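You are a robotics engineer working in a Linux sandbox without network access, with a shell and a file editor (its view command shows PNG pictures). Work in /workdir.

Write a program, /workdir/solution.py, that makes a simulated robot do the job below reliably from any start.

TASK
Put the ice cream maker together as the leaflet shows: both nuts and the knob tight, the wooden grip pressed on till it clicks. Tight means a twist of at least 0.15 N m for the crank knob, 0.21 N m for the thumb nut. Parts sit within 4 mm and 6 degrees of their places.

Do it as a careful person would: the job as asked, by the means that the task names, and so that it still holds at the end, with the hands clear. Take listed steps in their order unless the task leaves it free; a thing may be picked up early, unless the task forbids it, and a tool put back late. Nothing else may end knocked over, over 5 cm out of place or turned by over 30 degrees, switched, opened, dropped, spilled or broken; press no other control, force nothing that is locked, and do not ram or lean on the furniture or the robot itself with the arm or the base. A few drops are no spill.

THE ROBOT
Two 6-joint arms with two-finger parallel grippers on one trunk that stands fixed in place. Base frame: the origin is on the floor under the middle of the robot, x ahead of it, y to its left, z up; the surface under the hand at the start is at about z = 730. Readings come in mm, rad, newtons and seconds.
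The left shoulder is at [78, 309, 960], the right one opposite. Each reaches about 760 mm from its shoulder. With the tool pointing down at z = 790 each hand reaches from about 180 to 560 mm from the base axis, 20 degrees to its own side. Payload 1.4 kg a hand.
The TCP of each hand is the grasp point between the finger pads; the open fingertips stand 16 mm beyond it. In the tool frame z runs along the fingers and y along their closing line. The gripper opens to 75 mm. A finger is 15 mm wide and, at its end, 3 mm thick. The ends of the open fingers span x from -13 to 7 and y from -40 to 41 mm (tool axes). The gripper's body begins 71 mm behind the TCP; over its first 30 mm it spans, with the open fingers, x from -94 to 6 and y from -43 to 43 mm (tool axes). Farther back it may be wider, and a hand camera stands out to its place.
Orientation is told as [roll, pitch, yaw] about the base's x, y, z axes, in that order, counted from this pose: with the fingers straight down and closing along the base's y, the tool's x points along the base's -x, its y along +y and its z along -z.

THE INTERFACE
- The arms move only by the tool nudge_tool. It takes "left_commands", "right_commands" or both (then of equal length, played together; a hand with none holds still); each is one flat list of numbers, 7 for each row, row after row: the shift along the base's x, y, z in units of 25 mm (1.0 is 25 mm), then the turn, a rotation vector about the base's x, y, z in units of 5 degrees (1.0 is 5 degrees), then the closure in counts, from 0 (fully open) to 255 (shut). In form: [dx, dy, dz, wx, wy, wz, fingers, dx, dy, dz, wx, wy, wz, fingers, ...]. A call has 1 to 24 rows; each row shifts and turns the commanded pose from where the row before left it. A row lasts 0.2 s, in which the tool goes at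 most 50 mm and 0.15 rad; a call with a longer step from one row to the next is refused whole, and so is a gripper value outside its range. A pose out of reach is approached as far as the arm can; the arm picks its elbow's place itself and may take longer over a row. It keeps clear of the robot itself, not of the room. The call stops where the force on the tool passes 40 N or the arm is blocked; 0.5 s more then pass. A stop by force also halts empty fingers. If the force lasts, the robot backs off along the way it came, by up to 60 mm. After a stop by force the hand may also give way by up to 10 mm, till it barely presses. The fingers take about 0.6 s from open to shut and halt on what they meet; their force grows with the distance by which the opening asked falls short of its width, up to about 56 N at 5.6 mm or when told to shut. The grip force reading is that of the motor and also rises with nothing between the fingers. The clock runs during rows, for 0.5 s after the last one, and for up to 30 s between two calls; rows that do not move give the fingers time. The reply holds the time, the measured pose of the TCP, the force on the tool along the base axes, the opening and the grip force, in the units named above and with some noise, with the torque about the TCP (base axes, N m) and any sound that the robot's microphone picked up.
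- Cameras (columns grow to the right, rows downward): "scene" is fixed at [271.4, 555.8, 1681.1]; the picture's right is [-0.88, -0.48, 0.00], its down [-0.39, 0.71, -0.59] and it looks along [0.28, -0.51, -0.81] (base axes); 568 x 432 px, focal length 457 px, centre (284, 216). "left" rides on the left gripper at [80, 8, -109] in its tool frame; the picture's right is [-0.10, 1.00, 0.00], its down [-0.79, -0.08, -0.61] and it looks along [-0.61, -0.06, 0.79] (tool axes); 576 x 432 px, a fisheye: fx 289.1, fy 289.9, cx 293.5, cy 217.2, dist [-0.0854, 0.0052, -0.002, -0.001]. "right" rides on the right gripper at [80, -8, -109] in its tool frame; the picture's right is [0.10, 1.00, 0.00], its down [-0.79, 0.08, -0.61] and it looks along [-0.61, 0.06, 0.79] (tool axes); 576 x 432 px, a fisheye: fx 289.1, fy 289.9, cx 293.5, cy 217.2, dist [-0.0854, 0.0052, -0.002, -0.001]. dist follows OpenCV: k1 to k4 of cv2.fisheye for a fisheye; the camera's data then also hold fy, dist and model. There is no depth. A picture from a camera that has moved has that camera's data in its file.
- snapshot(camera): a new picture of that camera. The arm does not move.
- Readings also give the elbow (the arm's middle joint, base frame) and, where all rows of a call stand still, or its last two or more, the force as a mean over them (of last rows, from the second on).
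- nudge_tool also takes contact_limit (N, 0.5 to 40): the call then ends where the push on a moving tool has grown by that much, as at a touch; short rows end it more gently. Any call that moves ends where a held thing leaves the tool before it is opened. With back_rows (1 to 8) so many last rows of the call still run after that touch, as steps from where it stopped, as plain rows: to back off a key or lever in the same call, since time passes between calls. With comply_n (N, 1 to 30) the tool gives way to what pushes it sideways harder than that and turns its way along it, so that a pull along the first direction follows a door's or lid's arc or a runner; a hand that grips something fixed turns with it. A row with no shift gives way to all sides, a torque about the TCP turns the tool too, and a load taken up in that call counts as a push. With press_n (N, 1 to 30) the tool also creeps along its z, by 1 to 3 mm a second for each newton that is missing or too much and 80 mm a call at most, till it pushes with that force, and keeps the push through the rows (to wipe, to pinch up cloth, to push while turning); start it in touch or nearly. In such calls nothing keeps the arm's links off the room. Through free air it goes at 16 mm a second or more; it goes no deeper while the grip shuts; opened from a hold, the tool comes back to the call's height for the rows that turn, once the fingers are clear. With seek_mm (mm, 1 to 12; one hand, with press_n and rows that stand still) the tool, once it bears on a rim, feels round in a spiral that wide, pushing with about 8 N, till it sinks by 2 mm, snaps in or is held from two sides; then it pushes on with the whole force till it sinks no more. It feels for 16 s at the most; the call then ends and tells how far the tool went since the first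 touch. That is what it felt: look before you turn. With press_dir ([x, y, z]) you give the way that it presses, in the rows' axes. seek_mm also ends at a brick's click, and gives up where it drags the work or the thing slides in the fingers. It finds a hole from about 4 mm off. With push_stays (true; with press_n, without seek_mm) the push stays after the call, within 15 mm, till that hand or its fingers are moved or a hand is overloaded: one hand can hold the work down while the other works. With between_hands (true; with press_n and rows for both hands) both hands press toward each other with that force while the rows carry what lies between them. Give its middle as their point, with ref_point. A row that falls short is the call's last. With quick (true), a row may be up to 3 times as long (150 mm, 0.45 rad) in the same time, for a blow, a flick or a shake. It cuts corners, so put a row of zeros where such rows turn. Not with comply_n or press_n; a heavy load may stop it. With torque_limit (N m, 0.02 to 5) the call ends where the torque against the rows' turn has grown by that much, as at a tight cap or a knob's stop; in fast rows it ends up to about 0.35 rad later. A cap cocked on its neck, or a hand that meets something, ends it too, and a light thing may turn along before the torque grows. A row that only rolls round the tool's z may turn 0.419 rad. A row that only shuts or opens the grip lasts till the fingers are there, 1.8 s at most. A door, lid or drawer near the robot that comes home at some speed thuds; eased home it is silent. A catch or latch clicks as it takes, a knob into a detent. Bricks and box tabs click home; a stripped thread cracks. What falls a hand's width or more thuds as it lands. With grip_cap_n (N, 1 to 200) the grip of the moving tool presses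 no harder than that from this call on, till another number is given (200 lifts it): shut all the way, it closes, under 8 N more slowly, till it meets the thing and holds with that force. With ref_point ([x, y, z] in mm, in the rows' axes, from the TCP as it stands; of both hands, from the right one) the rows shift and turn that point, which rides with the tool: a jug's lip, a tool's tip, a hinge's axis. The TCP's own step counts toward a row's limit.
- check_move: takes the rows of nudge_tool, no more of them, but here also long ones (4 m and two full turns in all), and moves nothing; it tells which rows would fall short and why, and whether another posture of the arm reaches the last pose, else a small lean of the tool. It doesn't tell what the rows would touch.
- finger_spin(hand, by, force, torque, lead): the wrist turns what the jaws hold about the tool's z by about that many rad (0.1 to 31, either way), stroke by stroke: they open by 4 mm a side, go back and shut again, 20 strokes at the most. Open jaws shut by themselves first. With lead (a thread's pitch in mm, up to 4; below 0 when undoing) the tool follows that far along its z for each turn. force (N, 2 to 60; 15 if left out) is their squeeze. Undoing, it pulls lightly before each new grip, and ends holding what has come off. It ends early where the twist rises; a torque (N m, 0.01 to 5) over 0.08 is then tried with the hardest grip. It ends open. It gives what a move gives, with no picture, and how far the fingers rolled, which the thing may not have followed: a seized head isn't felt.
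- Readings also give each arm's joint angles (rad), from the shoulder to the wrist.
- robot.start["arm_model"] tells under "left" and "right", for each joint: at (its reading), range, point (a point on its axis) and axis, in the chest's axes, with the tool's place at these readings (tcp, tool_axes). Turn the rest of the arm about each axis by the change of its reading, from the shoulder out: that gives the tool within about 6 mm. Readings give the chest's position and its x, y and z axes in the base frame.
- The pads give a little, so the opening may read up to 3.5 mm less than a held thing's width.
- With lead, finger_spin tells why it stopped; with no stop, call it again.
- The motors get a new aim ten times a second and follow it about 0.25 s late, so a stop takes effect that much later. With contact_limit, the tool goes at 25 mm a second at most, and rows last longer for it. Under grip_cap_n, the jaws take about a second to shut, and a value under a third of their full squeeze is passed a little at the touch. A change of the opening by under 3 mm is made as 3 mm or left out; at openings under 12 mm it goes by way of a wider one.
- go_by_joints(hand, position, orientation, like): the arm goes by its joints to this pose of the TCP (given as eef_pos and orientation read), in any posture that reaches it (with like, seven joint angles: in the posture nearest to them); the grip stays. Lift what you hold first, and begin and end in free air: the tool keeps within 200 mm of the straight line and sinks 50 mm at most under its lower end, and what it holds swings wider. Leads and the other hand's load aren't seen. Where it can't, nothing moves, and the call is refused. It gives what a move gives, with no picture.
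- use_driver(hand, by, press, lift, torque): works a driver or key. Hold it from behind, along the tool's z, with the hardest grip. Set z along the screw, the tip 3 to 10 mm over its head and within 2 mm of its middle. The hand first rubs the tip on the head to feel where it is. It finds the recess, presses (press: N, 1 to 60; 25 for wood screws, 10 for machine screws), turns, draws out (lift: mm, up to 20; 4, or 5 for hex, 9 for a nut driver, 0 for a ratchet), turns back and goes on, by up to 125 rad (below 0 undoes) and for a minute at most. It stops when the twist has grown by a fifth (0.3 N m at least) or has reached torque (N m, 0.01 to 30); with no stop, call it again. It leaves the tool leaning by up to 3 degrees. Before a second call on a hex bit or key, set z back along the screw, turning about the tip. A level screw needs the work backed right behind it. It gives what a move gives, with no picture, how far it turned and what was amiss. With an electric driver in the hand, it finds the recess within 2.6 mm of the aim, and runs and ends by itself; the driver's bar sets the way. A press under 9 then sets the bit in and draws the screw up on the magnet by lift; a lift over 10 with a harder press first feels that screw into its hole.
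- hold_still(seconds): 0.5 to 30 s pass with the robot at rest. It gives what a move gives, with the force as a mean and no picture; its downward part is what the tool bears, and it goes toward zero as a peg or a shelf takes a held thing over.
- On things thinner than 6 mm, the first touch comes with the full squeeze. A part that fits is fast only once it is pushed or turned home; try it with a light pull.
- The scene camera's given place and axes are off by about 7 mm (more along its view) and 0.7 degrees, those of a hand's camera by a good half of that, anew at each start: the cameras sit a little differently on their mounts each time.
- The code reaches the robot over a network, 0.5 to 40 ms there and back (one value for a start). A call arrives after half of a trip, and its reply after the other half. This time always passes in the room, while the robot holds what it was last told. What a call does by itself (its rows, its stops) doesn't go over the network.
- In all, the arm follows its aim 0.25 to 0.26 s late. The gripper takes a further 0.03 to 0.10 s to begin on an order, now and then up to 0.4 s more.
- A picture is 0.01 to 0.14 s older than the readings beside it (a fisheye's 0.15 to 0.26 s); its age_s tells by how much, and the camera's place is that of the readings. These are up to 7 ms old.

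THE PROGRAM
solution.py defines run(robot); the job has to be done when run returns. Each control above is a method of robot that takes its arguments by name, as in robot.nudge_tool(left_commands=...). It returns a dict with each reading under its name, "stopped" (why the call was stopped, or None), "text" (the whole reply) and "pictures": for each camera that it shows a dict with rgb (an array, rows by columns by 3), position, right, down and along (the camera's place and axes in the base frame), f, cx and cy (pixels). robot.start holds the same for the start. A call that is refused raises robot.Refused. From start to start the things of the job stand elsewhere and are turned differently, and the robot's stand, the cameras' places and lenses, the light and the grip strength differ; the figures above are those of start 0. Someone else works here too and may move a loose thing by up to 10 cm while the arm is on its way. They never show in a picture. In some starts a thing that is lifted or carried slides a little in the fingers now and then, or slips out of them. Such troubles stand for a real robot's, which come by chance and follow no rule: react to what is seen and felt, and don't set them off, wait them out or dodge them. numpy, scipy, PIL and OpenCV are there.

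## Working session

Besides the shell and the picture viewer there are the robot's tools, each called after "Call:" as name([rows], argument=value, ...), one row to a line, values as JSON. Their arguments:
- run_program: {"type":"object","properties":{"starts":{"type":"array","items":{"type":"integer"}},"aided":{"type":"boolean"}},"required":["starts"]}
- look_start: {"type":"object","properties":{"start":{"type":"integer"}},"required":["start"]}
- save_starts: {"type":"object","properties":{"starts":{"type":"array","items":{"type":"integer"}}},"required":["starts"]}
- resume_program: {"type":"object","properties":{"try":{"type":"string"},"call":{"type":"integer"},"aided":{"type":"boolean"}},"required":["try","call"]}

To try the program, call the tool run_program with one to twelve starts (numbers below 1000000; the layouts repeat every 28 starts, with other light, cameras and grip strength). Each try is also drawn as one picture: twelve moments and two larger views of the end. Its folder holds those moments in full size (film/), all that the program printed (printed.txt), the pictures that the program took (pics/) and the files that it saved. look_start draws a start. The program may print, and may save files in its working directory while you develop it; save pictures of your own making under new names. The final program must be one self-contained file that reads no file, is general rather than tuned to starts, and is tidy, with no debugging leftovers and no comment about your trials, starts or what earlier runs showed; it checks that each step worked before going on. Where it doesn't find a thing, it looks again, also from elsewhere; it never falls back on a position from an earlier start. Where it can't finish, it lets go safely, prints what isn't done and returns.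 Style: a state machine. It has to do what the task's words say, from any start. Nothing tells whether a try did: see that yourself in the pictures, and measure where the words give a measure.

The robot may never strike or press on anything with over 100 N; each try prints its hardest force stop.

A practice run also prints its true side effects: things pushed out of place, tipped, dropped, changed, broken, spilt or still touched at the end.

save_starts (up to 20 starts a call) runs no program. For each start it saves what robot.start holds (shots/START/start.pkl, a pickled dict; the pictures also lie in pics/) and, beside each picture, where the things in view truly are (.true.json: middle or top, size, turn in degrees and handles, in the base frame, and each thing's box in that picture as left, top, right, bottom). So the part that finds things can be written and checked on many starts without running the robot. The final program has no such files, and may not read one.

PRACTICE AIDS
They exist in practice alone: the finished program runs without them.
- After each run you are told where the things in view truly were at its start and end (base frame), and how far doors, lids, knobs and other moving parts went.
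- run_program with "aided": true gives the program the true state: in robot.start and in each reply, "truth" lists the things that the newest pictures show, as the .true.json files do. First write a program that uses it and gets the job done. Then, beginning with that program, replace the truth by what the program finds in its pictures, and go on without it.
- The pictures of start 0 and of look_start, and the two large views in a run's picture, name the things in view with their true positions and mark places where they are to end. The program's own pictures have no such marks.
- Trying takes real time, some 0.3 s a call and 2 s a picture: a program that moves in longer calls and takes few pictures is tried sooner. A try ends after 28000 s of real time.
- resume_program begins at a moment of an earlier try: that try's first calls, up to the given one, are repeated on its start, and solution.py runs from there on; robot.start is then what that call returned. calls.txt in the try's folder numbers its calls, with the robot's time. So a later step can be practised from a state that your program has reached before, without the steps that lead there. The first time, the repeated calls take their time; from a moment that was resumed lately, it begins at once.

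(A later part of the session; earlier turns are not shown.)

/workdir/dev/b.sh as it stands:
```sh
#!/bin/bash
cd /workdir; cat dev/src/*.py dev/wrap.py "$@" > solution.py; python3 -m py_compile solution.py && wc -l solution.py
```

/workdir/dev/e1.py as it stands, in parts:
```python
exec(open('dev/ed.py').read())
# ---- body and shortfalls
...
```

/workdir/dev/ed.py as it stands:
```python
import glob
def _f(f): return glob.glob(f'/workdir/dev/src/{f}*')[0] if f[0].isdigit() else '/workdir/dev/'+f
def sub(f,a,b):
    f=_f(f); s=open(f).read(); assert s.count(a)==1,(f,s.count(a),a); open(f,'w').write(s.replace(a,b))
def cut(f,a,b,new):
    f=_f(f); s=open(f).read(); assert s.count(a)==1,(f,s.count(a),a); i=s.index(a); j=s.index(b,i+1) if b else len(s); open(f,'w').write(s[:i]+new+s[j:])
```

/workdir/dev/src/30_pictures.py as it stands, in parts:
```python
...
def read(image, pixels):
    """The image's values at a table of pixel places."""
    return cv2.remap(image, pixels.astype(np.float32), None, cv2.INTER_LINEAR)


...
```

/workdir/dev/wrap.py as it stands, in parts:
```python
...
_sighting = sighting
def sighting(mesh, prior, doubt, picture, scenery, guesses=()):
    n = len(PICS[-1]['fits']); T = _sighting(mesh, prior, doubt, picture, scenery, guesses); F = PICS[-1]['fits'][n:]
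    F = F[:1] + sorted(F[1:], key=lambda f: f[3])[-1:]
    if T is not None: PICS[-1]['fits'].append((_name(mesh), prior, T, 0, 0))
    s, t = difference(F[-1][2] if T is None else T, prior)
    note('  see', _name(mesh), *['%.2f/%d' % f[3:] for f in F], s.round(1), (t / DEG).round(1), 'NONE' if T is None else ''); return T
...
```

Call:
run_program(starts=[20,21,23,24,26,27], aided=true)

```text
start 20: the program ran to its end; ended at 182 s after 121 calls; force stops 0; side effects: none; picture: runs/051_start20/film.png
truly, at the start (base frame, mm): wooden tub middle [497.0, 215.0, 830.0], turned 92.0 degrees; cream can middle [313.0, 168.0, 802.0], turned -45.0 degrees; dasher middle [507.0, 469.0, 842.0], turned -39.0 degrees; can lid middle [299.0, 368.0, 744.0], turned -171.0 degrees; top frame middle [601.0, -161.0, 744.0], turned 81.0 degrees; white bushing middle [328.0, -331.0, 734.0], turned -104.0 degrees; crank middle [282.0, -52.0, 748.0], turned 134.0 degrees; thumb nut middle [461.0, -206.0, 737.0], turned -56.0 degrees; thumb nut middle [587.0, 31.0, 737.0], turned 148.0 degrees; crank knob middle [289.0, -164.0, 739.0], turned 18.0 degrees; wooden grip middle [377.0, -171.0, 742.0], turned 96.0 degrees
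truly, at the end (base frame, mm): wooden tub middle [497.0, 215.0, 830.0], turned 92.0 degrees; cream can middle [328.0, 536.0, 802.0], turned 13.0 degrees; dasher middle [507.0, 469.0, 842.0], turned -39.0 degrees; can lid middle [387.0, 400.0, 744.0], turned -77.0 degrees; top frame middle [601.0, -161.0, 744.0], turned 81.0 degrees; white bushing middle [328.0, -331.0, 734.0], turned -104.0 degrees; crank middle [282.0, -52.0, 748.0], turned 134.0 degrees; thumb nut middle [461.0, -206.0, 737.0], turned -56.0 degrees; thumb nut middle [587.0, 31.0, 737.0], turned 148.0 degrees; crank knob middle [289.0, -164.0, 739.0], turned 18.0 degrees; wooden grip middle [377.0, -171.0, 742.0], turned 96.0 degrees
et('force', state)])
    ~~~~~~~^^^^^^^^^^^^^^^^^^^^^^^^^^^^^^^^
  File "solution.py", line 2348, in run
    state = getattr(self, state.name.lower())()
  File "solution.py", line 2595, in wrapped
    try: return method(self)
                ~~~~~~^^^^^^
  File "solution.py", line 2420, in drag
    drag(self.world, self.transfer)
    ~~~~^^^^^^^^^^^^^^^^^^^^^^^^^^^
  File "solution.py", line 2111, in drag
    see_assembly(world, arm.look(), spin=1.5)
    ~~~~~~~~~~~~^^^^^^^^^^^^^^^^^^^^^^^^^^^^^
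  File "solution.py", line 1833, in see_assembly
    T = sighting(mesh, prior, doubt, picture, world.scenery(*parts), needed=needed)
TypeError: sighting() got an unexpected keyword argument 'needed'

calls 121 wall 222 cpu 30 fitted 0

start 21: the program ran to its end; ended at 175 s after 119 calls; force stops 0; side effects: none; picture: runs/051_start21/film.png
truly, at the start (base frame, mm): wooden tub middle [593.0, 51.0, 830.0], turned 83.0 degrees; cream can middle [316.0, 186.0, 802.0], turned 173.0 degrees; dasher middle [536.0, 303.0, 842.0], turned 162.0 degrees; can lid middle [481.0, 453.0, 744.0], turned -142.0 degrees; top frame middle [533.0, -341.0, 744.0], turned 94.0 degrees; white bushing middle [450.0, 39.0, 734.0], turned 170.0 degrees; crank middle [472.0, -140.0, 748.0], turned 179.0 degrees; thumb nut middle [389.0, -262.0, 737.0], turned -7.0 degrees; thumb nut middle [383.0, -156.0, 737.0], turned -80.0 degrees; crank knob middle [559.0, -120.0, 739.0], turned 153.0 degrees; wooden grip middle [638.0, -208.0, 742.0], turned -19.0 degrees
truly, at the end (base frame, mm): wooden tub middle [593.0, 51.0, 830.0], turned 83.0 degrees; cream can middle [331.0, 377.0, 802.0], turned -142.0 degrees; dasher middle [536.0, 303.0, 842.0], turned 162.0 degrees; can lid middle [481.0, 453.0, 744.0], turned -142.0 degrees; top frame middle [533.0, -341.0, 744.0], turned 94.0 degrees; crank middle [472.0, -140.0, 748.0], turned 179.0 degrees; thumb nut middle [389.0, -262.0, 737.0], turned -7.0 degrees; thumb nut middle [383.0, -156.0, 737.0], turned -80.0 degrees; crank knob middle [559.0, -120.0, 739.0], turned 153.0 degrees; wooden grip middle [638.0, -208.0, 742.0], turned -19.0 degrees
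et('force', state)])
    ~~~~~~~^^^^^^^^^^^^^^^^^^^^^^^^^^^^^^^^
  File "solution.py", line 2348, in run
    state = getattr(self, state.name.lower())()
  File "solution.py", line 2595, in wrapped
    try: return method(self)
                ~~~~~~^^^^^^
  File "solution.py", line 2420, in drag
    drag(self.world, self.transfer)
    ~~~~^^^^^^^^^^^^^^^^^^^^^^^^^^^
  File "solution.py", line 2111, in drag
    see_assembly(world, arm.look(), spin=1.5)
    ~~~~~~~~~~~~^^^^^^^^^^^^^^^^^^^^^^^^^^^^^
  File "solution.py", line 1833, in see_assembly
    T = sighting(mesh, prior, doubt, picture, world.scenery(*parts), needed=needed)
TypeError: sighting() got an unexpected keyword argument 'needed'

calls 119 wall 212 cpu 29 fitted 0

start 23: the program ran to its end; ended at 177 s after 123 calls; force stops 0; side effects: none; picture: runs/051_start23/film.png
truly, at the start (base frame, mm): wooden tub middle [641.0, 241.0, 830.0], turned -120.0 degrees; cream can middle [305.0, 160.0, 802.0], turned 145.0 degrees; dasher middle [379.0, 306.0, 842.0], turned 145.0 degrees; can lid middle [312.0, 496.0, 744.0], turned 83.0 degrees; top frame middle [568.0, -295.0, 744.0], turned 67.0 degrees; white bushing middle [598.0, 32.0, 734.0], turned -37.0 degrees; crank middle [506.0, -15.0, 748.0], turned -74.0 degrees; thumb nut middle [419.0, 73.0, 737.0], turned -140.0 degrees; thumb nut middle [399.0, -356.0, 737.0], turned 34.0 degrees; crank knob middle [308.0, -166.0, 739.0], turned 42.0 degrees; wooden grip middle [428.0, -27.0, 742.0], turned -157.0 degrees
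truly, at the end (base frame, mm): wooden tub middle [641.0, 241.0, 830.0], turned -120.0 degrees; cream can middle [288.0, 20.0, 802.0], turned 129.0 degrees; dasher middle [484.0, 478.0, 842.0], turned 175.0 degrees; can lid middle [312.0, 496.0, 744.0], turned 83.0 degrees; top frame middle [568.0, -295.0, 744.0], turned 67.0 degrees; white bushing middle [598.0, 32.0, 734.0], turned -37.0 degrees; crank middle [506.0, -15.0, 748.0], turned -74.0 degrees; thumb nut middle [419.0, 73.0, 737.0], turned -140.0 degrees; thumb nut middle [399.0, -356.0, 737.0], turned 34.0 degrees; crank knob middle [308.0, -166.0, 739.0], turned 42.0 degrees; wooden grip middle [428.0, -27.0, 742.0], turned -157.0 degrees
et('force', state)])
    ~~~~~~~^^^^^^^^^^^^^^^^^^^^^^^^^^^^^^^^
  File "solution.py", line 2348, in run
    state = getattr(self, state.name.lower())()
  File "solution.py", line 2595, in wrapped
    try: return method(self)
                ~~~~~~^^^^^^
  File "solution.py", line 2420, in drag
    drag(self.world, self.transfer)
    ~~~~^^^^^^^^^^^^^^^^^^^^^^^^^^^
  File "solution.py", line 2111, in drag
    see_assembly(world, arm.look(), spin=1.5)
    ~~~~~~~~~~~~^^^^^^^^^^^^^^^^^^^^^^^^^^^^^
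  File "solution.py", line 1833, in see_assembly
    T = sighting(mesh, prior, doubt, picture, world.scenery(*parts), needed=needed)
TypeError: sighting() got an unexpected keyword argument 'needed'

calls 123 wall 218 cpu 28 fitted 0

start 24: the program ran to its end; ended at 188 s after 122 calls; force stops 0; side effects: none; picture: runs/051_start24/film.png
truly, at the start (base frame, mm): wooden tub middle [538.0, 81.0, 830.0], turned -102.0 degrees; cream can middle [333.0, 148.0, 802.0], turned -46.0 degrees; dasher middle [522.0, 371.0, 842.0], turned -144.0 degrees; can lid middle [325.0, 362.0, 744.0], turned 150.0 degrees; top frame middle [572.0, -200.0, 744.0], turned 85.0 degrees; white bushing middle [445.0, -96.0, 734.0], turned 32.0 degrees; crank middle [274.0, -400.0, 748.0], turned 48.0 degrees; thumb nut middle [375.0, -207.0, 737.0], turned 141.0 degrees; thumb nut middle [440.0, -204.0, 737.0], turned 95.0 degrees; crank knob middle [271.0, -161.0, 739.0], turned -54.0 degrees; wooden grip middle [389.0, -340.0, 742.0], turned 47.0 degrees
truly, at the end (base frame, mm): wooden tub middle [538.0, 81.0, 830.0], turned -102.0 degrees; cream can middle [385.0, 527.0, 802.0], turned 16.0 degrees; dasher middle [522.0, 371.0, 842.0], turned -144.0 degrees; can lid middle [286.0, 384.0, 744.0], turned -30.0 degrees; top frame middle [572.0, -200.0, 744.0], turned 85.0 degrees; white bushing middle [445.0, -96.0, 734.0], turned 32.0 degrees; crank middle [274.0, -400.0, 748.0], turned 48.0 degrees; thumb nut middle [375.0, -207.0, 737.0], turned 141.0 degrees; thumb nut middle [440.0, -204.0, 737.0], turned 95.0 degrees; crank knob middle [271.0, -161.0, 739.0], turned -54.0 degrees; wooden grip middle [389.0, -340.0, 742.0], turned 47.0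 degrees
et('force', state)])
    ~~~~~~~^^^^^^^^^^^^^^^^^^^^^^^^^^^^^^^^
  File "solution.py", line 2348, in run
    state = getattr(self, state.name.lower())()
  File "solution.py", line 2595, in wrapped
    try: return method(self)
                ~~~~~~^^^^^^
  File "solution.py", line 2420, in drag
    drag(self.world, self.transfer)
    ~~~~^^^^^^^^^^^^^^^^^^^^^^^^^^^
  File "solution.py", line 2111, in drag
    see_assembly(world, arm.look(), spin=1.5)
    ~~~~~~~~~~~~^^^^^^^^^^^^^^^^^^^^^^^^^^^^^
  File "solution.py", line 1833, in see_assembly
    T = sighting(mesh, prior, doubt, picture, world.scenery(*parts), needed=needed)
TypeError: sighting() got an unexpected keyword argument 'needed'

calls 122 wall 222 cpu 30 fitted 0

start 26: the program ran to its end; ended at 138 s after 94 calls; force stops 0; side effects: none; picture: runs/051_start26/film.png
truly, at the start (base frame, mm): wooden tub middle [619.0, 130.0, 830.0], turned 107.0 degrees; cream can middle [384.0, 226.0, 802.0], turned -23.0 degrees; dasher middle [588.0, 416.0, 842.0], turned 7.0 degrees; can lid middle [380.0, 456.0, 744.0], turned 57.0 degrees; top frame middle [534.0, -295.0, 744.0], turned -98.0 degrees; white bushing middle [433.0, -190.0, 734.0], turned -13.0 degrees; crank middle [352.0, -326.0, 748.0], turned -108.0 degrees; thumb nut middle [588.0, -132.0, 737.0], turned 161.0 degrees; thumb nut middle [424.0, -64.0, 737.0], turned -130.0 degrees; crank knob middle [475.0, -455.0, 739.0], turned -162.0 degrees; wooden grip middle [358.0, -112.0, 742.0], turned 107.0 degrees
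truly, at the end (base frame, mm): wooden tub middle [619.0, 130.0, 830.0], turned 107.0 degrees; cream can middle [505.0, 501.0, 802.0], turned 10.0 degrees; dasher middle [588.0, 416.0, 842.0], turned 7.0 degrees; can lid middle [380.0, 456.0, 744.0], turned 57.0 degrees; top frame middle [534.0, -295.0, 744.0], turned -98.0 degrees; white bushing middle [433.0, -190.0, 734.0], turned -13.0 degrees; crank middle [352.0, -326.0, 748.0], turned -108.0 degrees; thumb nut middle [588.0, -132.0, 737.0], turned 161.0 degrees; thumb nut middle [424.0, -64.0, 737.0], turned -130.0 degrees; crank knob middle [475.0, -455.0, 739.0], turned -162.0 degrees; wooden grip middle [358.0, -112.0, 742.0], turned 107.0 degrees
et('force', state)])
    ~~~~~~~^^^^^^^^^^^^^^^^^^^^^^^^^^^^^^^^
  File "solution.py", line 2348, in run
    state = getattr(self, state.name.lower())()
  File "solution.py", line 2595, in wrapped
    try: return method(self)
                ~~~~~~^^^^^^
  File "solution.py", line 2420, in drag
    drag(self.world, self.transfer)
    ~~~~^^^^^^^^^^^^^^^^^^^^^^^^^^^
  File "solution.py", line 2111, in drag
    see_assembly(world, arm.look(), spin=1.5)
    ~~~~~~~~~~~~^^^^^^^^^^^^^^^^^^^^^^^^^^^^^
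  File "solution.py", line 1833, in see_assembly
    T = sighting(mesh, prior, doubt, picture, world.scenery(*parts), needed=needed)
TypeError: sighting() got an unexpected keyword argument 'needed'

calls 94 wall 175 cpu 26 fitted 0

start 27: the program ran to its end; ended at 136 s after 93 calls; force stops 0; side effects: none; picture: runs/051_start27/film.png
truly, at the start (base frame, mm): wooden tub middle [573.0, 52.0, 830.0], turned 8.0 degrees; cream can middle [423.0, 242.0, 802.0], turned -20.0 degrees; dasher middle [711.0, 231.0, 842.0], turned 90.0 degrees; can lid middle [465.0, 448.0, 744.0], turned -77.0 degrees; top frame middle [649.0, -207.0, 744.0], turned 75.0 degrees; white bushing middle [502.0, -95.0, 734.0], turned -164.0 degrees; crank middle [407.0, -111.0, 748.0], turned -143.0 degrees; thumb nut middle [390.0, 5.0, 737.0], turned -4.0 degrees; thumb nut middle [388.0, -281.0, 737.0], turned 138.0 degrees; crank knob middle [566.0, -317.0, 739.0], turned -146.0 degrees; wooden grip middle [454.0, -186.0, 742.0], turned -6.0 degrees
truly, at the end (base frame, mm): wooden tub middle [573.0, 52.0, 830.0], turned 8.0 degrees; cream can middle [594.0, 341.0, 802.0], turned -7.0 degrees; dasher middle [711.0, 231.0, 842.0], turned 90.0 degrees; can lid middle [465.0, 448.0, 744.0], turned -77.0 degrees; top frame middle [649.0, -207.0, 744.0], turned 75.0 degrees; white bushing middle [502.0, -95.0, 734.0], turned -164.0 degrees; crank middle [407.0, -111.0, 748.0], turned -143.0 degrees; thumb nut middle [390.0, 5.0, 737.0], turned -4.0 degrees; thumb nut middle [388.0, -281.0, 737.0], turned 138.0 degrees; crank knob middle [566.0, -317.0, 739.0], turned -146.0 degrees; wooden grip middle [454.0, -186.0, 742.0], turned -6.0 degrees
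et('force', state)])
    ~~~~~~~^^^^^^^^^^^^^^^^^^^^^^^^^^^^^^^^
  File "solution.py", line 2348, in run
    state = getattr(self, state.name.lower())()
  File "solution.py", line 2595, in wrapped
    try: return method(self)
                ~~~~~~^^^^^^
  File "solution.py", line 2420, in drag
    drag(self.world, self.transfer)
    ~~~~^^^^^^^^^^^^^^^^^^^^^^^^^^^
  File "solution.py", line 2111, in drag
    see_assembly(world, arm.look(), spin=1.5)
    ~~~~~~~~~~~~^^^^^^^^^^^^^^^^^^^^^^^^^^^^^
  File "solution.py", line 1833, in see_assembly
    T = sighting(mesh, prior, doubt, picture, world.scenery(*parts), needed=needed)
TypeError: sighting() got an unexpected keyword argument 'needed'

calls 93 wall 181 cpu 26 fitted 0
```

```bash
cd /workdir && python3 - <<'E'
exec(open('dev/ed.py').read())
sub('wrap.py','def sighting(mesh, prior, doubt, picture, scenery, guesses=()):','def sighting(mesh, prior, doubt, picture, scenery, *a, **k):')
sub('wrap.py','_sighting(mesh, prior, doubt, picture, scenery, guesses)','_sighting(mesh, prior, doubt, picture, scenery, *a, **k)')
E
bash dev/b.sh; grep -n "self.tool\|tool" dev/src/30_pictures.py | head; rm -rf runs/051_*
```

```text
2635 solution.py
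58:    tool: np.ndarray
88:        return [(mesh, self.tool) for mesh in (fingers(round(self.opening)), PALM) if mesh is not but]
```

Call:
run_program(starts=[20,21,23,24,26,27], aided=true)

```text
start 20: the program ran to its end; ended at 2432 s after 1509 calls; force stops 0; side effects: none; picture: runs/052_start20/film.png
truly, at the start (base frame, mm): wooden tub middle [497.0, 215.0, 830.0], turned 92.0 degrees; cream can middle [313.0, 168.0, 802.0], turned -45.0 degrees; dasher middle [507.0, 469.0, 842.0], turned -39.0 degrees; can lid middle [299.0, 368.0, 744.0], turned -171.0 degrees; top frame middle [601.0, -161.0, 744.0], turned 81.0 degrees; white bushing middle [328.0, -331.0, 734.0], turned -104.0 degrees; crank middle [282.0, -52.0, 748.0], turned 134.0 degrees; thumb nut middle [461.0, -206.0, 737.0], turned -56.0 degrees; thumb nut middle [587.0, 31.0, 737.0], turned 148.0 degrees; crank knob middle [289.0, -164.0, 739.0], turned 18.0 degrees; wooden grip middle [377.0, -171.0, 742.0], turned 96.0 degrees
truly, at the end (base frame, mm): wooden tub middle [314.0, 159.0, 830.0], turned 62.0 degrees; cream can middle [314.0, 160.0, 814.0], turned -64.0 degrees; can lid middle [314.0, 159.0, 893.0], turned -123.0 degrees; top frame middle [314.0, 159.0, 925.0], turned -118.0 degrees; white bushing middle [314.0, 160.0, 943.0], turned 2.0 degrees; crank middle [306.0, 126.0, 966.0], turned -103.0 degrees; thumb nut middle [365.0, 254.0, 928.0], turned 52.0 degrees; thumb nut middle [263.0, 64.0, 928.0], turned -127.0 degrees; crank knob middle [314.0, 160.0, 970.0], turned 52.0 degrees; wooden grip middle [298.0, 90.0, 985.0], turned -88.0 degrees
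calls 1509 wall 3535 cpu 193 fitted 10 Setback: the tub is not where it was. lost tub (array([325., 161., 829.]), 0) true ([315.0, 160.0, 831.0], 0) Setback: a pose is out of the right arm's reach. Setback: a pose is out of the right arm's reach. Setback: a pose is out of the right arm's reach.

start 21: the program ran to its end; ended at 2028 s after 1291 calls; force stops 0; side effects: none; picture: runs/052_start21/film.png
truly, at the start (base frame, mm): wooden tub middle [593.0, 51.0, 830.0], turned 83.0 degrees; cream can middle [316.0, 186.0, 802.0], turned 173.0 degrees; dasher middle [536.0, 303.0, 842.0], turned 162.0 degrees; can lid middle [481.0, 453.0, 744.0], turned -142.0 degrees; top frame middle [533.0, -341.0, 744.0], turned 94.0 degrees; white bushing middle [450.0, 39.0, 734.0], turned 170.0 degrees; crank middle [472.0, -140.0, 748.0], turned 179.0 degrees; thumb nut middle [389.0, -262.0, 737.0], turned -7.0 degrees; thumb nut middle [383.0, -156.0, 737.0], turned -80.0 degrees; crank knob middle [559.0, -120.0, 739.0], turned 153.0 degrees; wooden grip middle [638.0, -208.0, 742.0], turned -19.0 degrees
truly, at the end (base frame, mm): wooden tub middle [376.0, 139.0, 830.0], turned 60.0 degrees; cream can middle [376.0, 140.0, 814.0], turned 174.0 degrees; can lid middle [376.0, 140.0, 893.0], turned -156.0 degrees; top frame middle [376.0, 140.0, 925.0], turned -120.0 degrees; white bushing middle [376.0, 140.0, 943.0], turned 124.0 degrees; crank middle [349.0, 119.0, 966.0], turned -142.0 degrees; thumb nut middle [322.0, 45.0, 928.0], turned 79.0 degrees; thumb nut middle [430.0, 232.0, 928.0], turned 25.0 degrees; crank knob middle [376.0, 140.0, 970.0], turned -103.0 degrees; wooden grip middle [320.0, 96.0, 985.0], turned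 -76.0 degrees
calls 1291 wall 3274 cpu 116 fitted 10 Setback: the fingers have not closed on the knob. Setback: the knob is not where it was. lost knob (array([621., -76., 742.]), 0) true ([631.0, -83.0, 739.0], 0) lost knob (array([624., -75., 739.]), 0) true ([631.0, -83.0, 739.0], 0)

start 23: the program ran to its end; ended at 1780 s after 1083 calls; force stops 0; side effects: none; picture: runs/052_start23/film.png
truly, at the start (base frame, mm): wooden tub middle [641.0, 241.0, 830.0], turned -120.0 degrees; cream can middle [305.0, 160.0, 802.0], turned 145.0 degrees; dasher middle [379.0, 306.0, 842.0], turned 145.0 degrees; can lid middle [312.0, 496.0, 744.0], turned 83.0 degrees; top frame middle [568.0, -295.0, 744.0], turned 67.0 degrees; white bushing middle [598.0, 32.0, 734.0], turned -37.0 degrees; crank middle [506.0, -15.0, 748.0], turned -74.0 degrees; thumb nut middle [419.0, 73.0, 737.0], turned -140.0 degrees; thumb nut middle [399.0, -356.0, 737.0], turned 34.0 degrees; crank knob middle [308.0, -166.0, 739.0], turned 42.0 degrees; wooden grip middle [428.0, -27.0, 742.0], turned -157.0 degrees
truly, at the end (base frame, mm): wooden tub middle [389.0, 249.0, 830.0], turned -99.0 degrees; cream can middle [388.0, 249.0, 814.0], turned -179.0 degrees; can lid middle [388.0, 249.0, 893.0], turned 104.0 degrees; top frame middle [388.0, 249.0, 925.0], turned 81.0 degrees; white bushing middle [388.0, 249.0, 943.0], turned -1.0 degrees; crank middle [368.0, 220.0, 966.0], turned -125.0 degrees; thumb nut middle [372.0, 142.0, 928.0], turned -52.0 degrees; thumb nut middle [406.0, 356.0, 928.0], turned -88.0 degrees; crank knob middle [388.0, 249.0, 970.0], turned -53.0 degrees; wooden grip middle [347.0, 190.0, 985.0], turned -103.0 degrees
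calls 1083 wall 2831 cpu 103 fitted 10

start 24: the program ran to its end; ended at 2028 s after 1236 calls; force stops 0; side effects: none; picture: runs/052_start24/film.png
truly, at the start (base frame, mm): wooden tub middle [538.0, 81.0, 830.0], turned -102.0 degrees; cream can middle [333.0, 148.0, 802.0], turned -46.0 degrees; dasher middle [522.0, 371.0, 842.0], turned -144.0 degrees; can lid middle [325.0, 362.0, 744.0], turned 150.0 degrees; top frame middle [572.0, -200.0, 744.0], turned 85.0 degrees; white bushing middle [445.0, -96.0, 734.0], turned 32.0 degrees; crank middle [274.0, -400.0, 748.0], turned 48.0 degrees; thumb nut middle [375.0, -207.0, 737.0], turned 141.0 degrees; thumb nut middle [440.0, -204.0, 737.0], turned 95.0 degrees; crank knob middle [271.0, -161.0, 739.0], turned -54.0 degrees; wooden grip middle [389.0, -340.0, 742.0], turned 47.0 degrees
truly, at the end (base frame, mm): wooden tub middle [370.0, 146.0, 830.0], turned -118.0 degrees; cream can middle [371.0, 147.0, 814.0], turned -57.0 degrees; can lid middle [371.0, 147.0, 893.0], turned 20.0 degrees; top frame middle [371.0, 146.0, 925.0], turned 63.0 degrees; white bushing middle [371.0, 147.0, 943.0], turned 33.0 degrees; crank middle [368.0, 113.0, 966.0], turned -95.0 degrees; thumb nut middle [420.0, 242.0, 928.0], turned -77.0 degrees; thumb nut middle [320.0, 50.0, 928.0], turned -169.0 degrees; crank knob middle [370.0, 148.0, 970.0], turned -24.0 degrees; wooden grip middle [365.0, 76.0, 985.0], turned -68.0 degrees
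calls 1236 wall 3193 cpu 123 fitted 10 Setback: a pose is out of the right arm's reach. Setback: the thumb nut is not where it was. lost thumb nut (array([ 406., -280.,  733.]), 0) true ([375.0, -207.0, 737.0], 0) ([421.0, -277.0, 737.0], 0) lost thumb nut (array([ 405., -280.,  736.]), 0) true ([375.0, -207.0, 737.0], 0) ([421.0, -277.0, 737.0], 0)

start 26: the program ran to its end; ended at 2261 s after 1801 calls; force stops 0; side effects: none; picture: runs/052_start26/film.png
truly, at the start (base frame, mm): wooden tub middle [619.0, 130.0, 830.0], turned 107.0 degrees; cream can middle [384.0, 226.0, 802.0], turned -23.0 degrees; dasher middle [588.0, 416.0, 842.0], turned 7.0 degrees; can lid middle [380.0, 456.0, 744.0], turned 57.0 degrees; top frame middle [534.0, -295.0, 744.0], turned -98.0 degrees; white bushing middle [433.0, -190.0, 734.0], turned -13.0 degrees; crank middle [352.0, -326.0, 748.0], turned -108.0 degrees; thumb nut middle [588.0, -132.0, 737.0], turned 161.0 degrees; thumb nut middle [424.0, -64.0, 737.0], turned -130.0 degrees; crank knob middle [475.0, -455.0, 739.0], turned -162.0 degrees; wooden grip middle [358.0, -112.0, 742.0], turned 107.0 degrees
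truly, at the end (base frame, mm): wooden tub middle [365.0, 139.0, 830.0], turned 63.0 degrees; cream can middle [365.0, 139.0, 814.0], turned -48.0 degrees; dasher middle [365.0, 140.0, 858.0], turned -28.0 degrees; can lid middle [365.0, 140.0, 893.0], turned 42.0 degrees; top frame middle [365.0, 139.0, 925.0], turned -117.0 degrees; white bushing middle [433.0, -190.0, 734.0], turned -13.0 degrees; crank middle [352.0, -326.0, 748.0], turned -108.0 degrees; thumb nut middle [321.0, 50.0, 932.0], turned -82.0 degrees; thumb nut middle [149.0, -97.0, 53.0], turned 165.0 degrees; crank knob middle [475.0, -455.0, 739.0], turned -162.0 degrees; wooden grip middle [358.0, -112.0, 742.0], turned 107.0 degrees
calls 1801 wall 3351 cpu 175 fitted 4 Setback: the thumb nut is not where it was. lost thumb nut (array([502., -32., 736.]), 0) true ([507.0, -37.0, 737.0], 0) ([149.0, -97.0, 53.0], 0) lost thumb nut (array([501., -33., 738.]), 0) true ([507.0, -37.0, 737.0], 0) ([149.0, -97.0, 53.0], 0) Setback: the thumb nut does not go home. Not done: thumb nut, thumb nut, bushing, crank, knob, wooden grip

start 27: the program ran to its end; ended at 1843 s after 1095 calls; force stops 0; side effects: none; picture: runs/052_start27/film.png
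truly, at the start (base frame, mm): wooden tub middle [573.0, 52.0, 830.0], turned 8.0 degrees; cream can middle [423.0, 242.0, 802.0], turned -20.0 degrees; dasher middle [711.0, 231.0, 842.0], turned 90.0 degrees; can lid middle [465.0, 448.0, 744.0], turned -77.0 degrees; top frame middle [649.0, -207.0, 744.0], turned 75.0 degrees; white bushing middle [502.0, -95.0, 734.0], turned -164.0 degrees; crank middle [407.0, -111.0, 748.0], turned -143.0 degrees; thumb nut middle [390.0, 5.0, 737.0], turned -4.0 degrees; thumb nut middle [388.0, -281.0, 737.0], turned 138.0 degrees; crank knob middle [566.0, -317.0, 739.0], turned -146.0 degrees; wooden grip middle [454.0, -186.0, 742.0], turned -6.0 degrees
truly, at the end (base frame, mm): wooden tub middle [402.0, 191.0, 830.0], turned 72.0 degrees; cream can middle [403.0, 191.0, 814.0], turned -25.0 degrees; can lid middle [402.0, 191.0, 893.0], turned -169.0 degrees; top frame middle [402.0, 191.0, 925.0], turned 72.0 degrees; white bushing middle [403.0, 190.0, 943.0], turned -172.0 degrees; crank middle [370.0, 178.0, 966.0], turned -159.0 degrees; thumb nut middle [435.0, 294.0, 928.0], turned 114.0 degrees; thumb nut middle [370.0, 88.0, 928.0], turned -100.0 degrees; crank knob middle [403.0, 190.0, 970.0], turned -3.0 degrees; wooden grip middle [336.0, 164.0, 985.0], turned 178.0 degrees
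truly, parts that move: radio volume knob turns from 0 (shut) to 270 (open) degrees: 0 at the start, 0 to 0 on the way, 0 at the end; radio tuning knob turns from 0 (shut) to 270 (open) degrees: 0 at the start, 0 to 0 on the way, 0 at the end
calls 1095 wall 2999 cpu 108 fitted 10
```

```bash
cd /workdir && grep -n "PRINT\|TEXT\|  at " runs/052_start26/notes.txt | cut -c1-200; python3 dev/m.py 052_start26 0 1900 -s | grep -v "PRINT\|TEXT\|^[0-9]* at" | cut -c1-120 | head -70
```

```text
170:[502 633s]   at insert:2439 insert:2095
171:[502 633s] PRINT Setback: the top frame does not go home.
356:[989 1213s]   at insert:2439 insert:2095
357:[989 1213s] PRINT Setback: the thumb nut does not go home.
365:[1008 1235s]   TEXT heard: thud, thud
366:[1008 1235s]   at screw:2454 run_down:2258 regrip:2238 close_on:1925
367:[1008 1235s] PRINT Setback: the fingers have not closed on the thumb nut.
373:[1017 1245s]   at screw:2453 approach:2248
374:[1017 1245s] PRINT Setback: the thumb nut is not seen on its thread.
378:[1081 1321s] PRINT lost thumb nut no true ([588.0, -132.0, 737.0], 0) ([149.0, -97.0, 53.0], 0)
379:[1081 1321s]   at search:2374
380:[1081 1321s] PRINT Setback: the thumb nut is not found.
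384:[1146 1403s] PRINT lost thumb nut no true ([588.0, -132.0, 737.0], 0) ([149.0, -97.0, 53.0], 0)
385:[1146 1403s]   at search:2374
386:[1146 1403s] PRINT Setback: the thumb nut is not found.
390:[1211 1484s] PRINT lost thumb nut no true ([588.0, -132.0, 737.0], 0) ([149.0, -97.0, 53.0], 0)
391:[1211 1484s]   at search:2374
392:[1211 1484s] PRINT Setback: the thumb nut is not found.
396:[1276 1566s] PRINT lost thumb nut no true ([588.0, -132.0, 737.0], 0) ([149.0, -97.0, 53.0], 0)
397:[1276 1566s]   at search:2374
398:[1276 1566s] PRINT Setback: the thumb nut is not found.
402:[1341 1647s] PRINT lost thumb nut no true ([588.0, -132.0, 737.0], 0) ([149.0, -97.0, 53.0], 0)
403:[1341 1647s]   at search:2374
404:[1341 1647s] PRINT Setback: the thumb nut is not found.
408:[1406 1728s] PRINT lost thumb nut (array([946., 486., 746.]), 90) true ([588.0, -132.0, 737.0], 0) ([149.0, -97.0, 53.0], 0)
411:[1409 1733s] PRINT lost thumb nut (array([946., 485., 744.]), 90) true ([588.0, -132.0, 737.0], 0) ([149.0, -97.0, 53.0], 0)
423:[1445 1792s]   at fetch:2424 take:1992 close_on:1925
424:[1445 1792s] PRINT Setback: the fingers have not closed on the thumb nut.
429:[1455 1809s]   at fetch:2424 take:1989 see_loose:1786
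430:[1455 1809s] PRINT Setback: the thumb nut is not where it was.
434:[1519 1887s] PRINT lost thumb nut (array([502., -32., 736.]), 0) true ([507.0, -37.0, 737.0], 0) ([149.0, -97.0, 53.0], 0)
437:[1534 1928s] PRINT lost thumb nut (array([501., -33., 738.]), 0) true ([507.0, -37.0, 737.0], 0) ([149.0, -97.0, 53.0], 0)
530:[1793 2248s]   at insert:2439 insert:2095
531:[1793 2248s] PRINT Setback: the thumb nut does not go home.
533:[1801 2261s] PRINT Not done: thumb nut, thumb nut, bushing, crank, knob, wooden grip
0 SURVEY
64 FETCH can left lean 20 [357. 183.] -> [502. 291.]
91 DRAG tub left lean 30 [533. 101.] -> [281. 177.]
128 FETCH can left lean 20 [502. 290] -> [329. 105.]
176 truth cream can [0.9 0.5 11.5] yaw -109.00 tilt 0
176 FETCH dasher left lean 30 [580 416.] -> [359. 140]
226 truth dasher [0.4 1.4 16.] yaw -90.00 tilt 0
226 FETCH lid left lean 40 [368. 457.] -> [355. 142.]
266 truth can lid [-0.1 2.2 149.] yaw -18.00 tilt 0
267 FETCH top frame right lean 30 [531. -297.] -> [360 134.]
281 see dasher 0.00/0 0.00/0 [0 0 0] [0 0 0] NONE
285 see dasher 0.00/0 0.00/0 [0 0 0] [0 0 0] NONE
294 see dasher 0.00/0 0.00/0 [0 0 0] [0 0 0] NONE
304 see dasher 0.00/0 0.00/0 [0 0 0] [0 0 0] NONE
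313 see dasher 0.00/0 0.00/0 [0 0 0] [0 0 0] NONE
324 see dasher 0.00/0 0.00/0 [0 0 0] [0 0 0] NONE
332 see dasher 0.00/0 0.00/0 [0 0 0] [0 0 0] NONE
341 see dasher 0.00/0 0.00/0 [0 0 0] [0 0 0] NONE
351 see dasher 0.00/0 0.00/0 [0 0 0] [0 0 0] NONE
360 see dasher 0.00/0 0.00/0 [0 0 0] [0 0 0] NONE
369 see dasher 0.00/0 0.00/0 [0 0 0] [0 0 0] NONE
378 see dasher 0.00/0 0.00/0 [0 0 0] [0 0 0] NONE
387 see dasher 0.00/0 0.00/0 [0 0 0] [0 0 0] NONE
394 see dasher 0.00/0 0.00/0 [0 0 0] [0 0 0] NONE
401 see dasher 0.00/0 0.00/0 [0 0 0] [0 0 0] NONE
410 see dasher 0.00/0 0.00/0 [0 0 0] [0 0 0] NONE
419 see dasher 0.00/0 0.00/0 [0 0 0] [0 0 0] NONE
429 see dasher 0.00/0 0.00/0 [0 0 0] [0 0 0] NONE
439 see dasher 0.00/0 0.00/0 [0 0 0] [0 0 0] NONE
448 see dasher 0.00/0 0.00/0 [0 0 0] [0 0 0] NONE
458 see dasher 0.00/0 0.00/0 [0 0 0] [0 0 0] NONE
467 see dasher 0.00/0 0.00/0 [0 0 0] [0 0 0] NONE
477 see dasher 0.00/0 0.00/0 [0 0 0] [0 0 0] NONE
487 see dasher 0.00/0 0.00/0 [0 0 0] [0 0 0] NONE
494 see dasher 0.00/0 0.00/0 [0 0 0] [0 0 0] NONE
523 FETCH top frame right lean 30 [457. -305.] -> [358. 138.]
537 see dasher 0.00/0 0.00/0 [0 0 0] [0 0 0] NONE
543 see dasher 0.00/0 0.00/0 [0 0 0] [0 0 0] NONE
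554 see dasher 0.00/0 0.00/0 [0 0 0] [0 0 0] NONE
563 see dasher 0.00/0 0.00/0 [0 0 0] [0 0 0] NONE
572 see dasher 0.00/0 0.00/0 [0 0 0] [0 0 0] NONE
581 see dasher 0.00/0 0.00/0 [0 0 0] [0 0 0] NONE
590 see dasher 0.00/0 0.00/0 [0 0 0] [0 0 0] NONE
599 see dasher 0.00/0 0.00/0 [0 0 0] [0 0 0] NONE
608 see dasher 0.00/0 0.00/0 [0 0 0] [0 0 0] NONE
618 see dasher 0.00/0 0.00/0 [0 0 0] [0 0 0] NONE
628 see dasher 0.00/0 0.00/0 [0 0 0] [0 0 0] NONE
637 see dasher 0.00/0 0.00/0 [0 0 0] [0 0 0] NONE
647 see dasher 0.00/0 0.00/0 [0 0 0] [0 0 0] NONE
656 see dasher 0.00/0 0.00/0 [0 0 0] [0 0 0] NONE
666 see dasher 0.00/0 0.00/0 [0 0 0] [0 0 0] NONE
674 see dasher 0.00/0 0.00/0 [0 0 0] [0 0 0] NONE
683 see dasher 0.00/0 0.00/0 [0 0 0] [0 0 0] NONE
693 see dasher 0.00/0 0.00/0 [0 0 0] [0 0 0] NONE
723 see dasher 0.24/11 0.35/12 [0.6 -0.4 -0.5] [0.4 0.5 1.] NONE
733 see dasher 0.17/14 0.36/15 [0.8 -0.3 0.2] [0.3 0.8 -2.2] NONE
750 truth top frame [0.4 1.4 181.] yaw -180.00 tilt 0
751 FETCH nut left lean 0 [420 -62.] -> [314. 47.]
1017 see nut 0.14/109 0.17/110 [-1.7 -1.2 -0.1] [0.5 -1.6 -0.2] NONE
1020 SEARCH
1084 SEARCH
1149 SEARCH
1214 SEARCH
1279 SEARCH
1344 SEARCH
1407 INSPECT
1410 FETCH nut right lean 20 [580 -130] -> [437. -22.]
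1438 FETCH nut left lean 0 [441. -18.] -> [315. 43.]
1451 FETCH nut left lean 0 [442. -22.] -> [315. 43.]
1455 see nut 0.12/100 0.20/104 [-16.9 -11.9 -6.2] [0 -0.1 0] NONE
```

View /workdir/runs/052_start26/film.png

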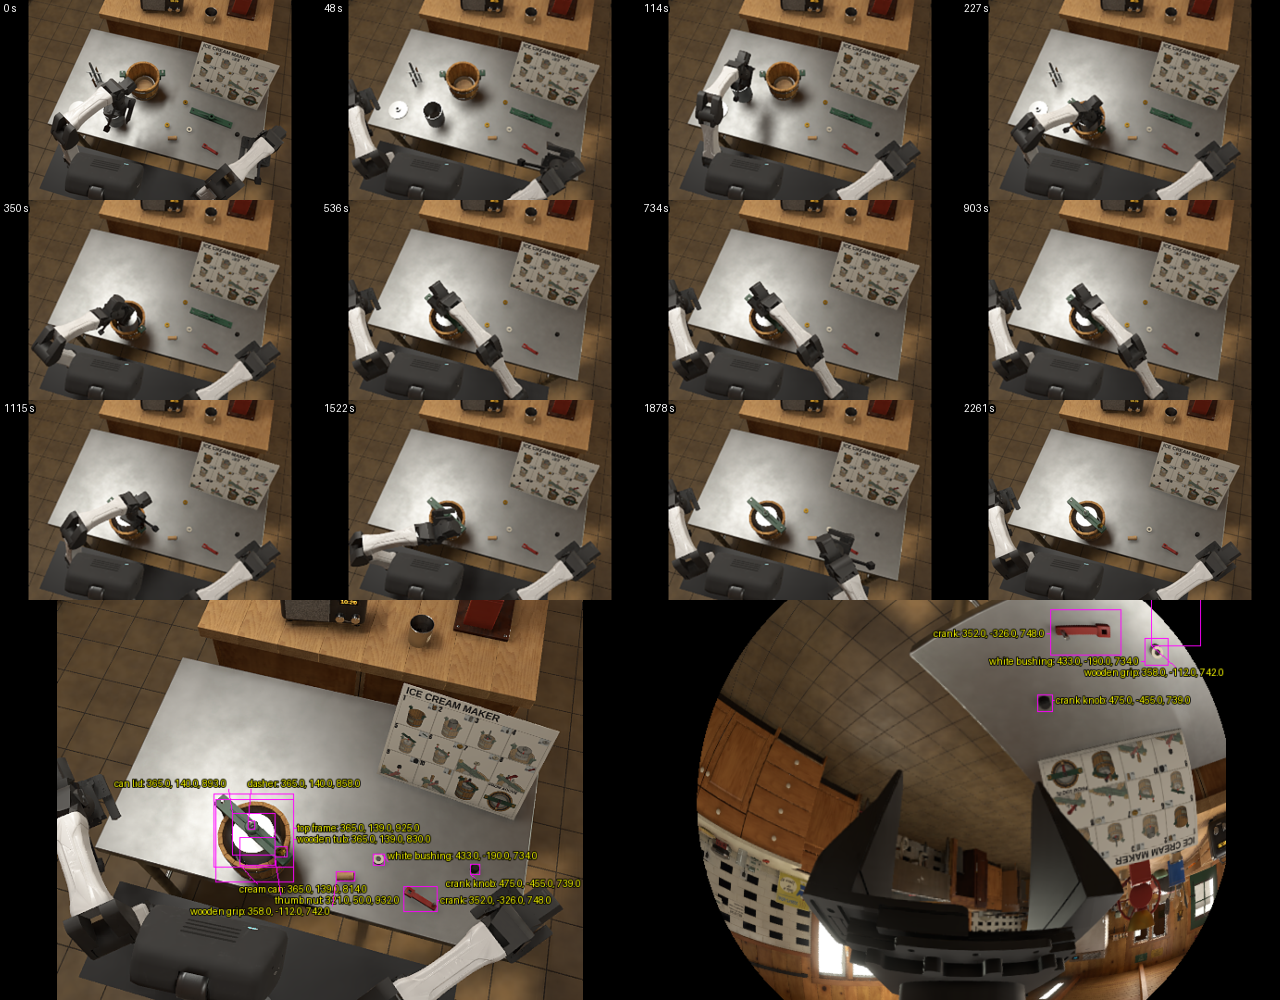

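```bash
cd /workdir && python3 dev/m.py 052_start26 266 345 -t | grep -v "see dasher" | cut -c1-120; echo ...;  python3 dev/m.py 052_start26 685 850 -t | grep -v "see dasher" | cut -c1-120; echo ...; python3 dev/m.py 052_start26 960 1020 -t | cut -c1-120
```

```text
266 PLAN
266 truth can lid [-0.1 2.2 149.] yaw -18.00 tilt 0
267 FETCH top frame right lean 30 [531. -297.] -> [360 134.]
270 see top frame 0.70/487 [0.2 -0.5 0.2] [0 -0.1 0.1]
276 see top frame 0.66/420 [0 0.4 -0.4] [0.2 -0.1 -0.2]
277 INSERT
281 see top frame 0.60/419 [0.1 0.1 -0.1] [-0.1 -0.3 0]
281 see tub 0.80/76 [-0.6 4.7 0.5] [0.2 0 0]
285 see top frame 0.62/420 [0 0 0.1] [0.1 0 0]
285 see tub 0.61/67 [-0.1 -0.1 -0.6] [0 0.1 0]
291 lower from 59.0 to 58.2 (0.0) in 2 [0.1 -0.8] [0.9 -0.5 0]
294 see top frame 0.61/420 [0 0.1 0.2] [0 0.1 0]
294 see tub 0.61/68 [-0.2 0.4 -0.3] [0.1 0.1 0]
301 lower from 60.0 to 48.6 (0.0) in 3 [-1.1 0.3] [0.5 -0.8 0.1]
304 see top frame 0.60/421 [0 0.1 0] [0 0 0]
304 see tub 0.64/70 [-1. 0.5 0] [0 0.1 0]
310 lower from 52.7 to 48.8 (0.0) in 2 [1.3 0.8] [0.8 -0.8 -0.1]
313 see top frame 0.60/420 [0 -0.1 0.1] [0 0 0]
313 see tub 0.61/72 [0.4 -0.1 0.1] [0.1 0 0]
321 lower from 56.7 to 38.8 (0.0) in 4 [1.9 -0.5] [0.9 -0.8 -0.1]
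324 see top frame 0.59/420 [0 0.1 0] [0 0 0]
324 see tub 0.60/75 [-0.1 0.1 0] [0.1 0 0]
329 lower from 42.8 to 37.9 (0.0) in 2 [1.5 -0.6] [0.4 -0.6 -0.1]
332 see top frame 0.59/420 [0 -0.1 0] [0 0 0]
332 see tub 0.62/75 [0 0.1 0.1] [0.1 0 0]
338 lower from 41.8 to 38.3 (0.0) in 2 [0.1 -1.1] [0.6 -0.6 -0.1]
341 see top frame 0.58/421 [0 0.1 0] [0 0.1 0]
341 see tub 0.62/74 [-0.5 0.4 -0.2] [0.1 0.1 0]
...
690 lower from 43.3 to 29.0 (0.0) in 3 [-1.3 -0.6] [-0.1 0 -0.1]
693 see top frame 0.60/413 [0 0 0] [0 -0.1 0]
693 see tub 0.57/91 [-0.5 -0.1 0] [0.1 0.1 0.1]
701 lower from 33.8 to 19.5 (0.0) in 4 [-1.4 0] [0.6 -0.4 0.1]
704 see top frame 0.59/402 [-0.1 -0.2 0] [-0.5 0.3 0]
704 see tub 0.57/94 [-0.3 1.4 -0.1] [0.3 0.1 0.1]
711 lower from 28.2 to 19.8 (0.0) in 3 [-1.8 -0.2] [0.5 -0.3 0.1]
714 see top frame 0.60/404 [0 0.1 -0.1] [0 0.1 0]
714 see tub 0.60/94 [-0.9 1.4 0.1] [0.2 0.2 0]
720 lower from 23.7 to 17.5 (0.0) in 2 [-2.3 -1.1] [0.2 -0.1 0.1]
723 see top frame 0.59/401 [-0.1 -0.2 -0.1] [-1.2 0.7 0]
723 see tub 0.55/90 [0.4 -0.6 0.1] [0 0 -0.1]
730 lower from 25.2 to 18.9 (0.0) in 3 [-0.7 -0.5] [0.3 -0.2 0]
733 see top frame 0.59/393 [0 -0.1 0] [-0.1 0.1 0]
733 see tub 0.54/87 0.53/85 [-0.6 0.8 0] [0.1 0 0]
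743 lower from 26.0 to -0.5 (0.0) in 6 [-1.4 0.6] [0.1 -0.2 0.2]
747 CHECK
749 see tub 0.49/115 0.52/117 [-0.1 1.4 -2.3] [0.5 0.6 0]
749 see top frame 0.63/424 [-2.8 0.3 1.4] [-0.3 -0.8 0]
750 PLAN
750 truth top frame [0.4 1.4 181.] yaw -180.00 tilt 0
751 FETCH nut left lean 0 [420 -62.] -> [314. 47.]
755 see nut 0.70/99 [0.6 -1.7 -0.4] [0 0 0]
761 see nut 0.65/111 [0.3 -0.2 0] [0 -0.5 -0.1]
762 INSERT
767 see nut 0.60/111 [0 0 0] [-0.2 0 0]
767 see tub 0.43/126 0.45/127 [-0.7 -5.4 1.6] [-0.2 0.1 0.4]
770 see nut 0.56/111 [-0.1 -0.1 0.1] [0 0 0]
770 see tub 0.45/110 0.48/109 [-2. 0.3 -0.5] [-0.1 0.3 0.4]
777 lower from 13.6 to 10.3 (8.6) in 3 [0 -0.8] [-0.2 -0.1 -0.2]
780 see nut 0.58/112 [-0.2 -0.6 0] [-0.2 0.1 0]
780 see tub 0.48/99 0.45/105 [0.7 -0.6 0.4] [-0.2 0.1 0.3]
785 lower from 14.6 to 10.6 (8.2) in 3 [2.7 -1.] [-0.4 -0.6 0]
788 see nut 0.53/112 0.53/113 [0.1 -0.1 0.1] [-0.3 0.1 0]
788 see tub 0.47/106 0.46/104 [-0.2 -0.7 0.4] [-0.3 0.1 0.1]
793 lower from 13.8 to 9.8 (8.2) in 3 [0.9 -1.5] [-0.3 -0.5 -0.1]
796 see nut 0.58/113 [-0.1 -0.1 0.2] [0 0 0]
796 see tub 0.46/102 0.49/99 [-0.2 -0.5 0] [-0.2 0.1 0.3]
801 lower from 14.4 to 10.2 (8.2) in 3 [1. -0.6] [-0.2 -0.3 0]
804 see nut 0.50/113 0.51/113 [0 0 0.1] [0 0 0]
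804 see tub 0.47/106 0.46/107 [0 -0.8 0] [-0.2 0 0.1]
811 lower from 14.8 to 10.1 (8.2) in 3 [-1.4 1.] [0.2 0 -0.2]
814 see nut 0.56/113 [0 -0.1 0.2] [-0.1 0.1 0]
814 see tub 0.48/106 0.48/105 [-0.3 -0.9 -0.2] [-0.2 0 -0.1]
821 lower from 14.6 to 10.3 (8.2) in 3 [-0.7 0] [-0.1 0.1 0.1]
824 see nut 0.55/114 0.55/115 [0 -0.1 0.1] [0 0.1 0]
824 see tub 0.47/103 0.46/103 [0.3 -0.5 0.1] [-0.2 0 0.1]
830 lower from 14.5 to 10.6 (8.2) in 3 [0.4 -0.6] [-0.2 -0.2 -0.2]
833 see nut 0.50/115 0.50/115 [0.1 -0.1 0.2] [0.1 0 0]
833 see tub 0.48/105 0.49/107 [-0.5 -0.8 0] [-0.3 0 0.4]
840 lower from 14.4 to 10.5 (8.2) in 3 [-0.9 1.1] [0.1 0.1 -0.1]
843 see nut 0.51/113 0.51/116 [-0.1 0.1 0] [0 0 0]
843 see tub 0.49/105 0.49/105 [-0.1 -1.7 -0.1] [-0.3 -0.1 -0.3]
848 lower from 15.1 to 10.4 (8.2) in 3 [-0.4 0] [-0.2 -0.1 0]
...
963 lower from 14.4 to 10.8 (8.2) in 3 [1. 0] [-0.2 -0.1 0.1]
966 see nut 0.49/113 0.50/110 [0 0.1 0] [-0.1 0 0]
966 see tub 0.45/109 0.45/110 [0.4 -1. 0.1] [-0.2 -0.1 0]
971 lower from 15.3 to 10.5 (8.2) in 3 [-0.4 -1.8] [-0.2 -0.3 0]
974 see nut 0.52/113 0.52/113 [0 0 0] [0.1 0 0]
974 see tub 0.47/104 0.42/108 [-0.2 -0.6 0.1] [-0.3 0 -0.1]
979 lower from 14.6 to 10.6 (8.2) in 3 [1.2 -0.1] [-0.4 -0.5 0.1]
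982 see nut 0.53/113 0.53/113 [0 -0.1 0.1] [-0.1 0 0]
982 see tub 0.48/98 0.48/97 [-0.4 -1. 0] [-0.3 0 -0.1]
987 lower from 14.9 to 10.7 (8.2) in 3 [0.3 0.3] [-0.2 -0.5 -0.2]
989 at insert:2439 insert:2095
989 PRINT Setback: the nut does not go home.
989 RECOVER
996 PLAN
996 SCREW
999 see tub 0.44/183 0.48/190 [0.9 0.9 0] [-0.1 0.2 -0.5]
999 see nut 0.10/115 0.35/113 [-5.6 -5.3 -11.1] [6.8 -2.5 -0.1]
1004 roll 124 at 124 h 6.0 Tz 0.00 [-0.6 -0.1 -0.6] w 43.90
1006 see tub 0.51/104 0.53/103 [-0.3 -1.7 -0.7] [-0.3 0.1 -0.4]
1008 TEXT heard: thud, thud
1008 at screw:2454 run_down:2258 regrip:2238 close_on:1925
1008 PRINT Setback: the fingers have not closed on the nut.
1008 RECOVER
1014 PLAN
1014 SCREW
1017 see tub 0.48/195 0.48/187 [-1.8 0.2 0.2] [0 0.5 -0.5]
1017 see nut 0.14/109 0.17/110 [-1.7 -1.2 -0.1] [0.5 -1.6 -0.2] NONE
1017 at screw:2453 approach:2248
1017 PRINT Setback: the nut is not seen on its thread.
1018 RECOVER
1020 PLAN
1020 SEARCH
```

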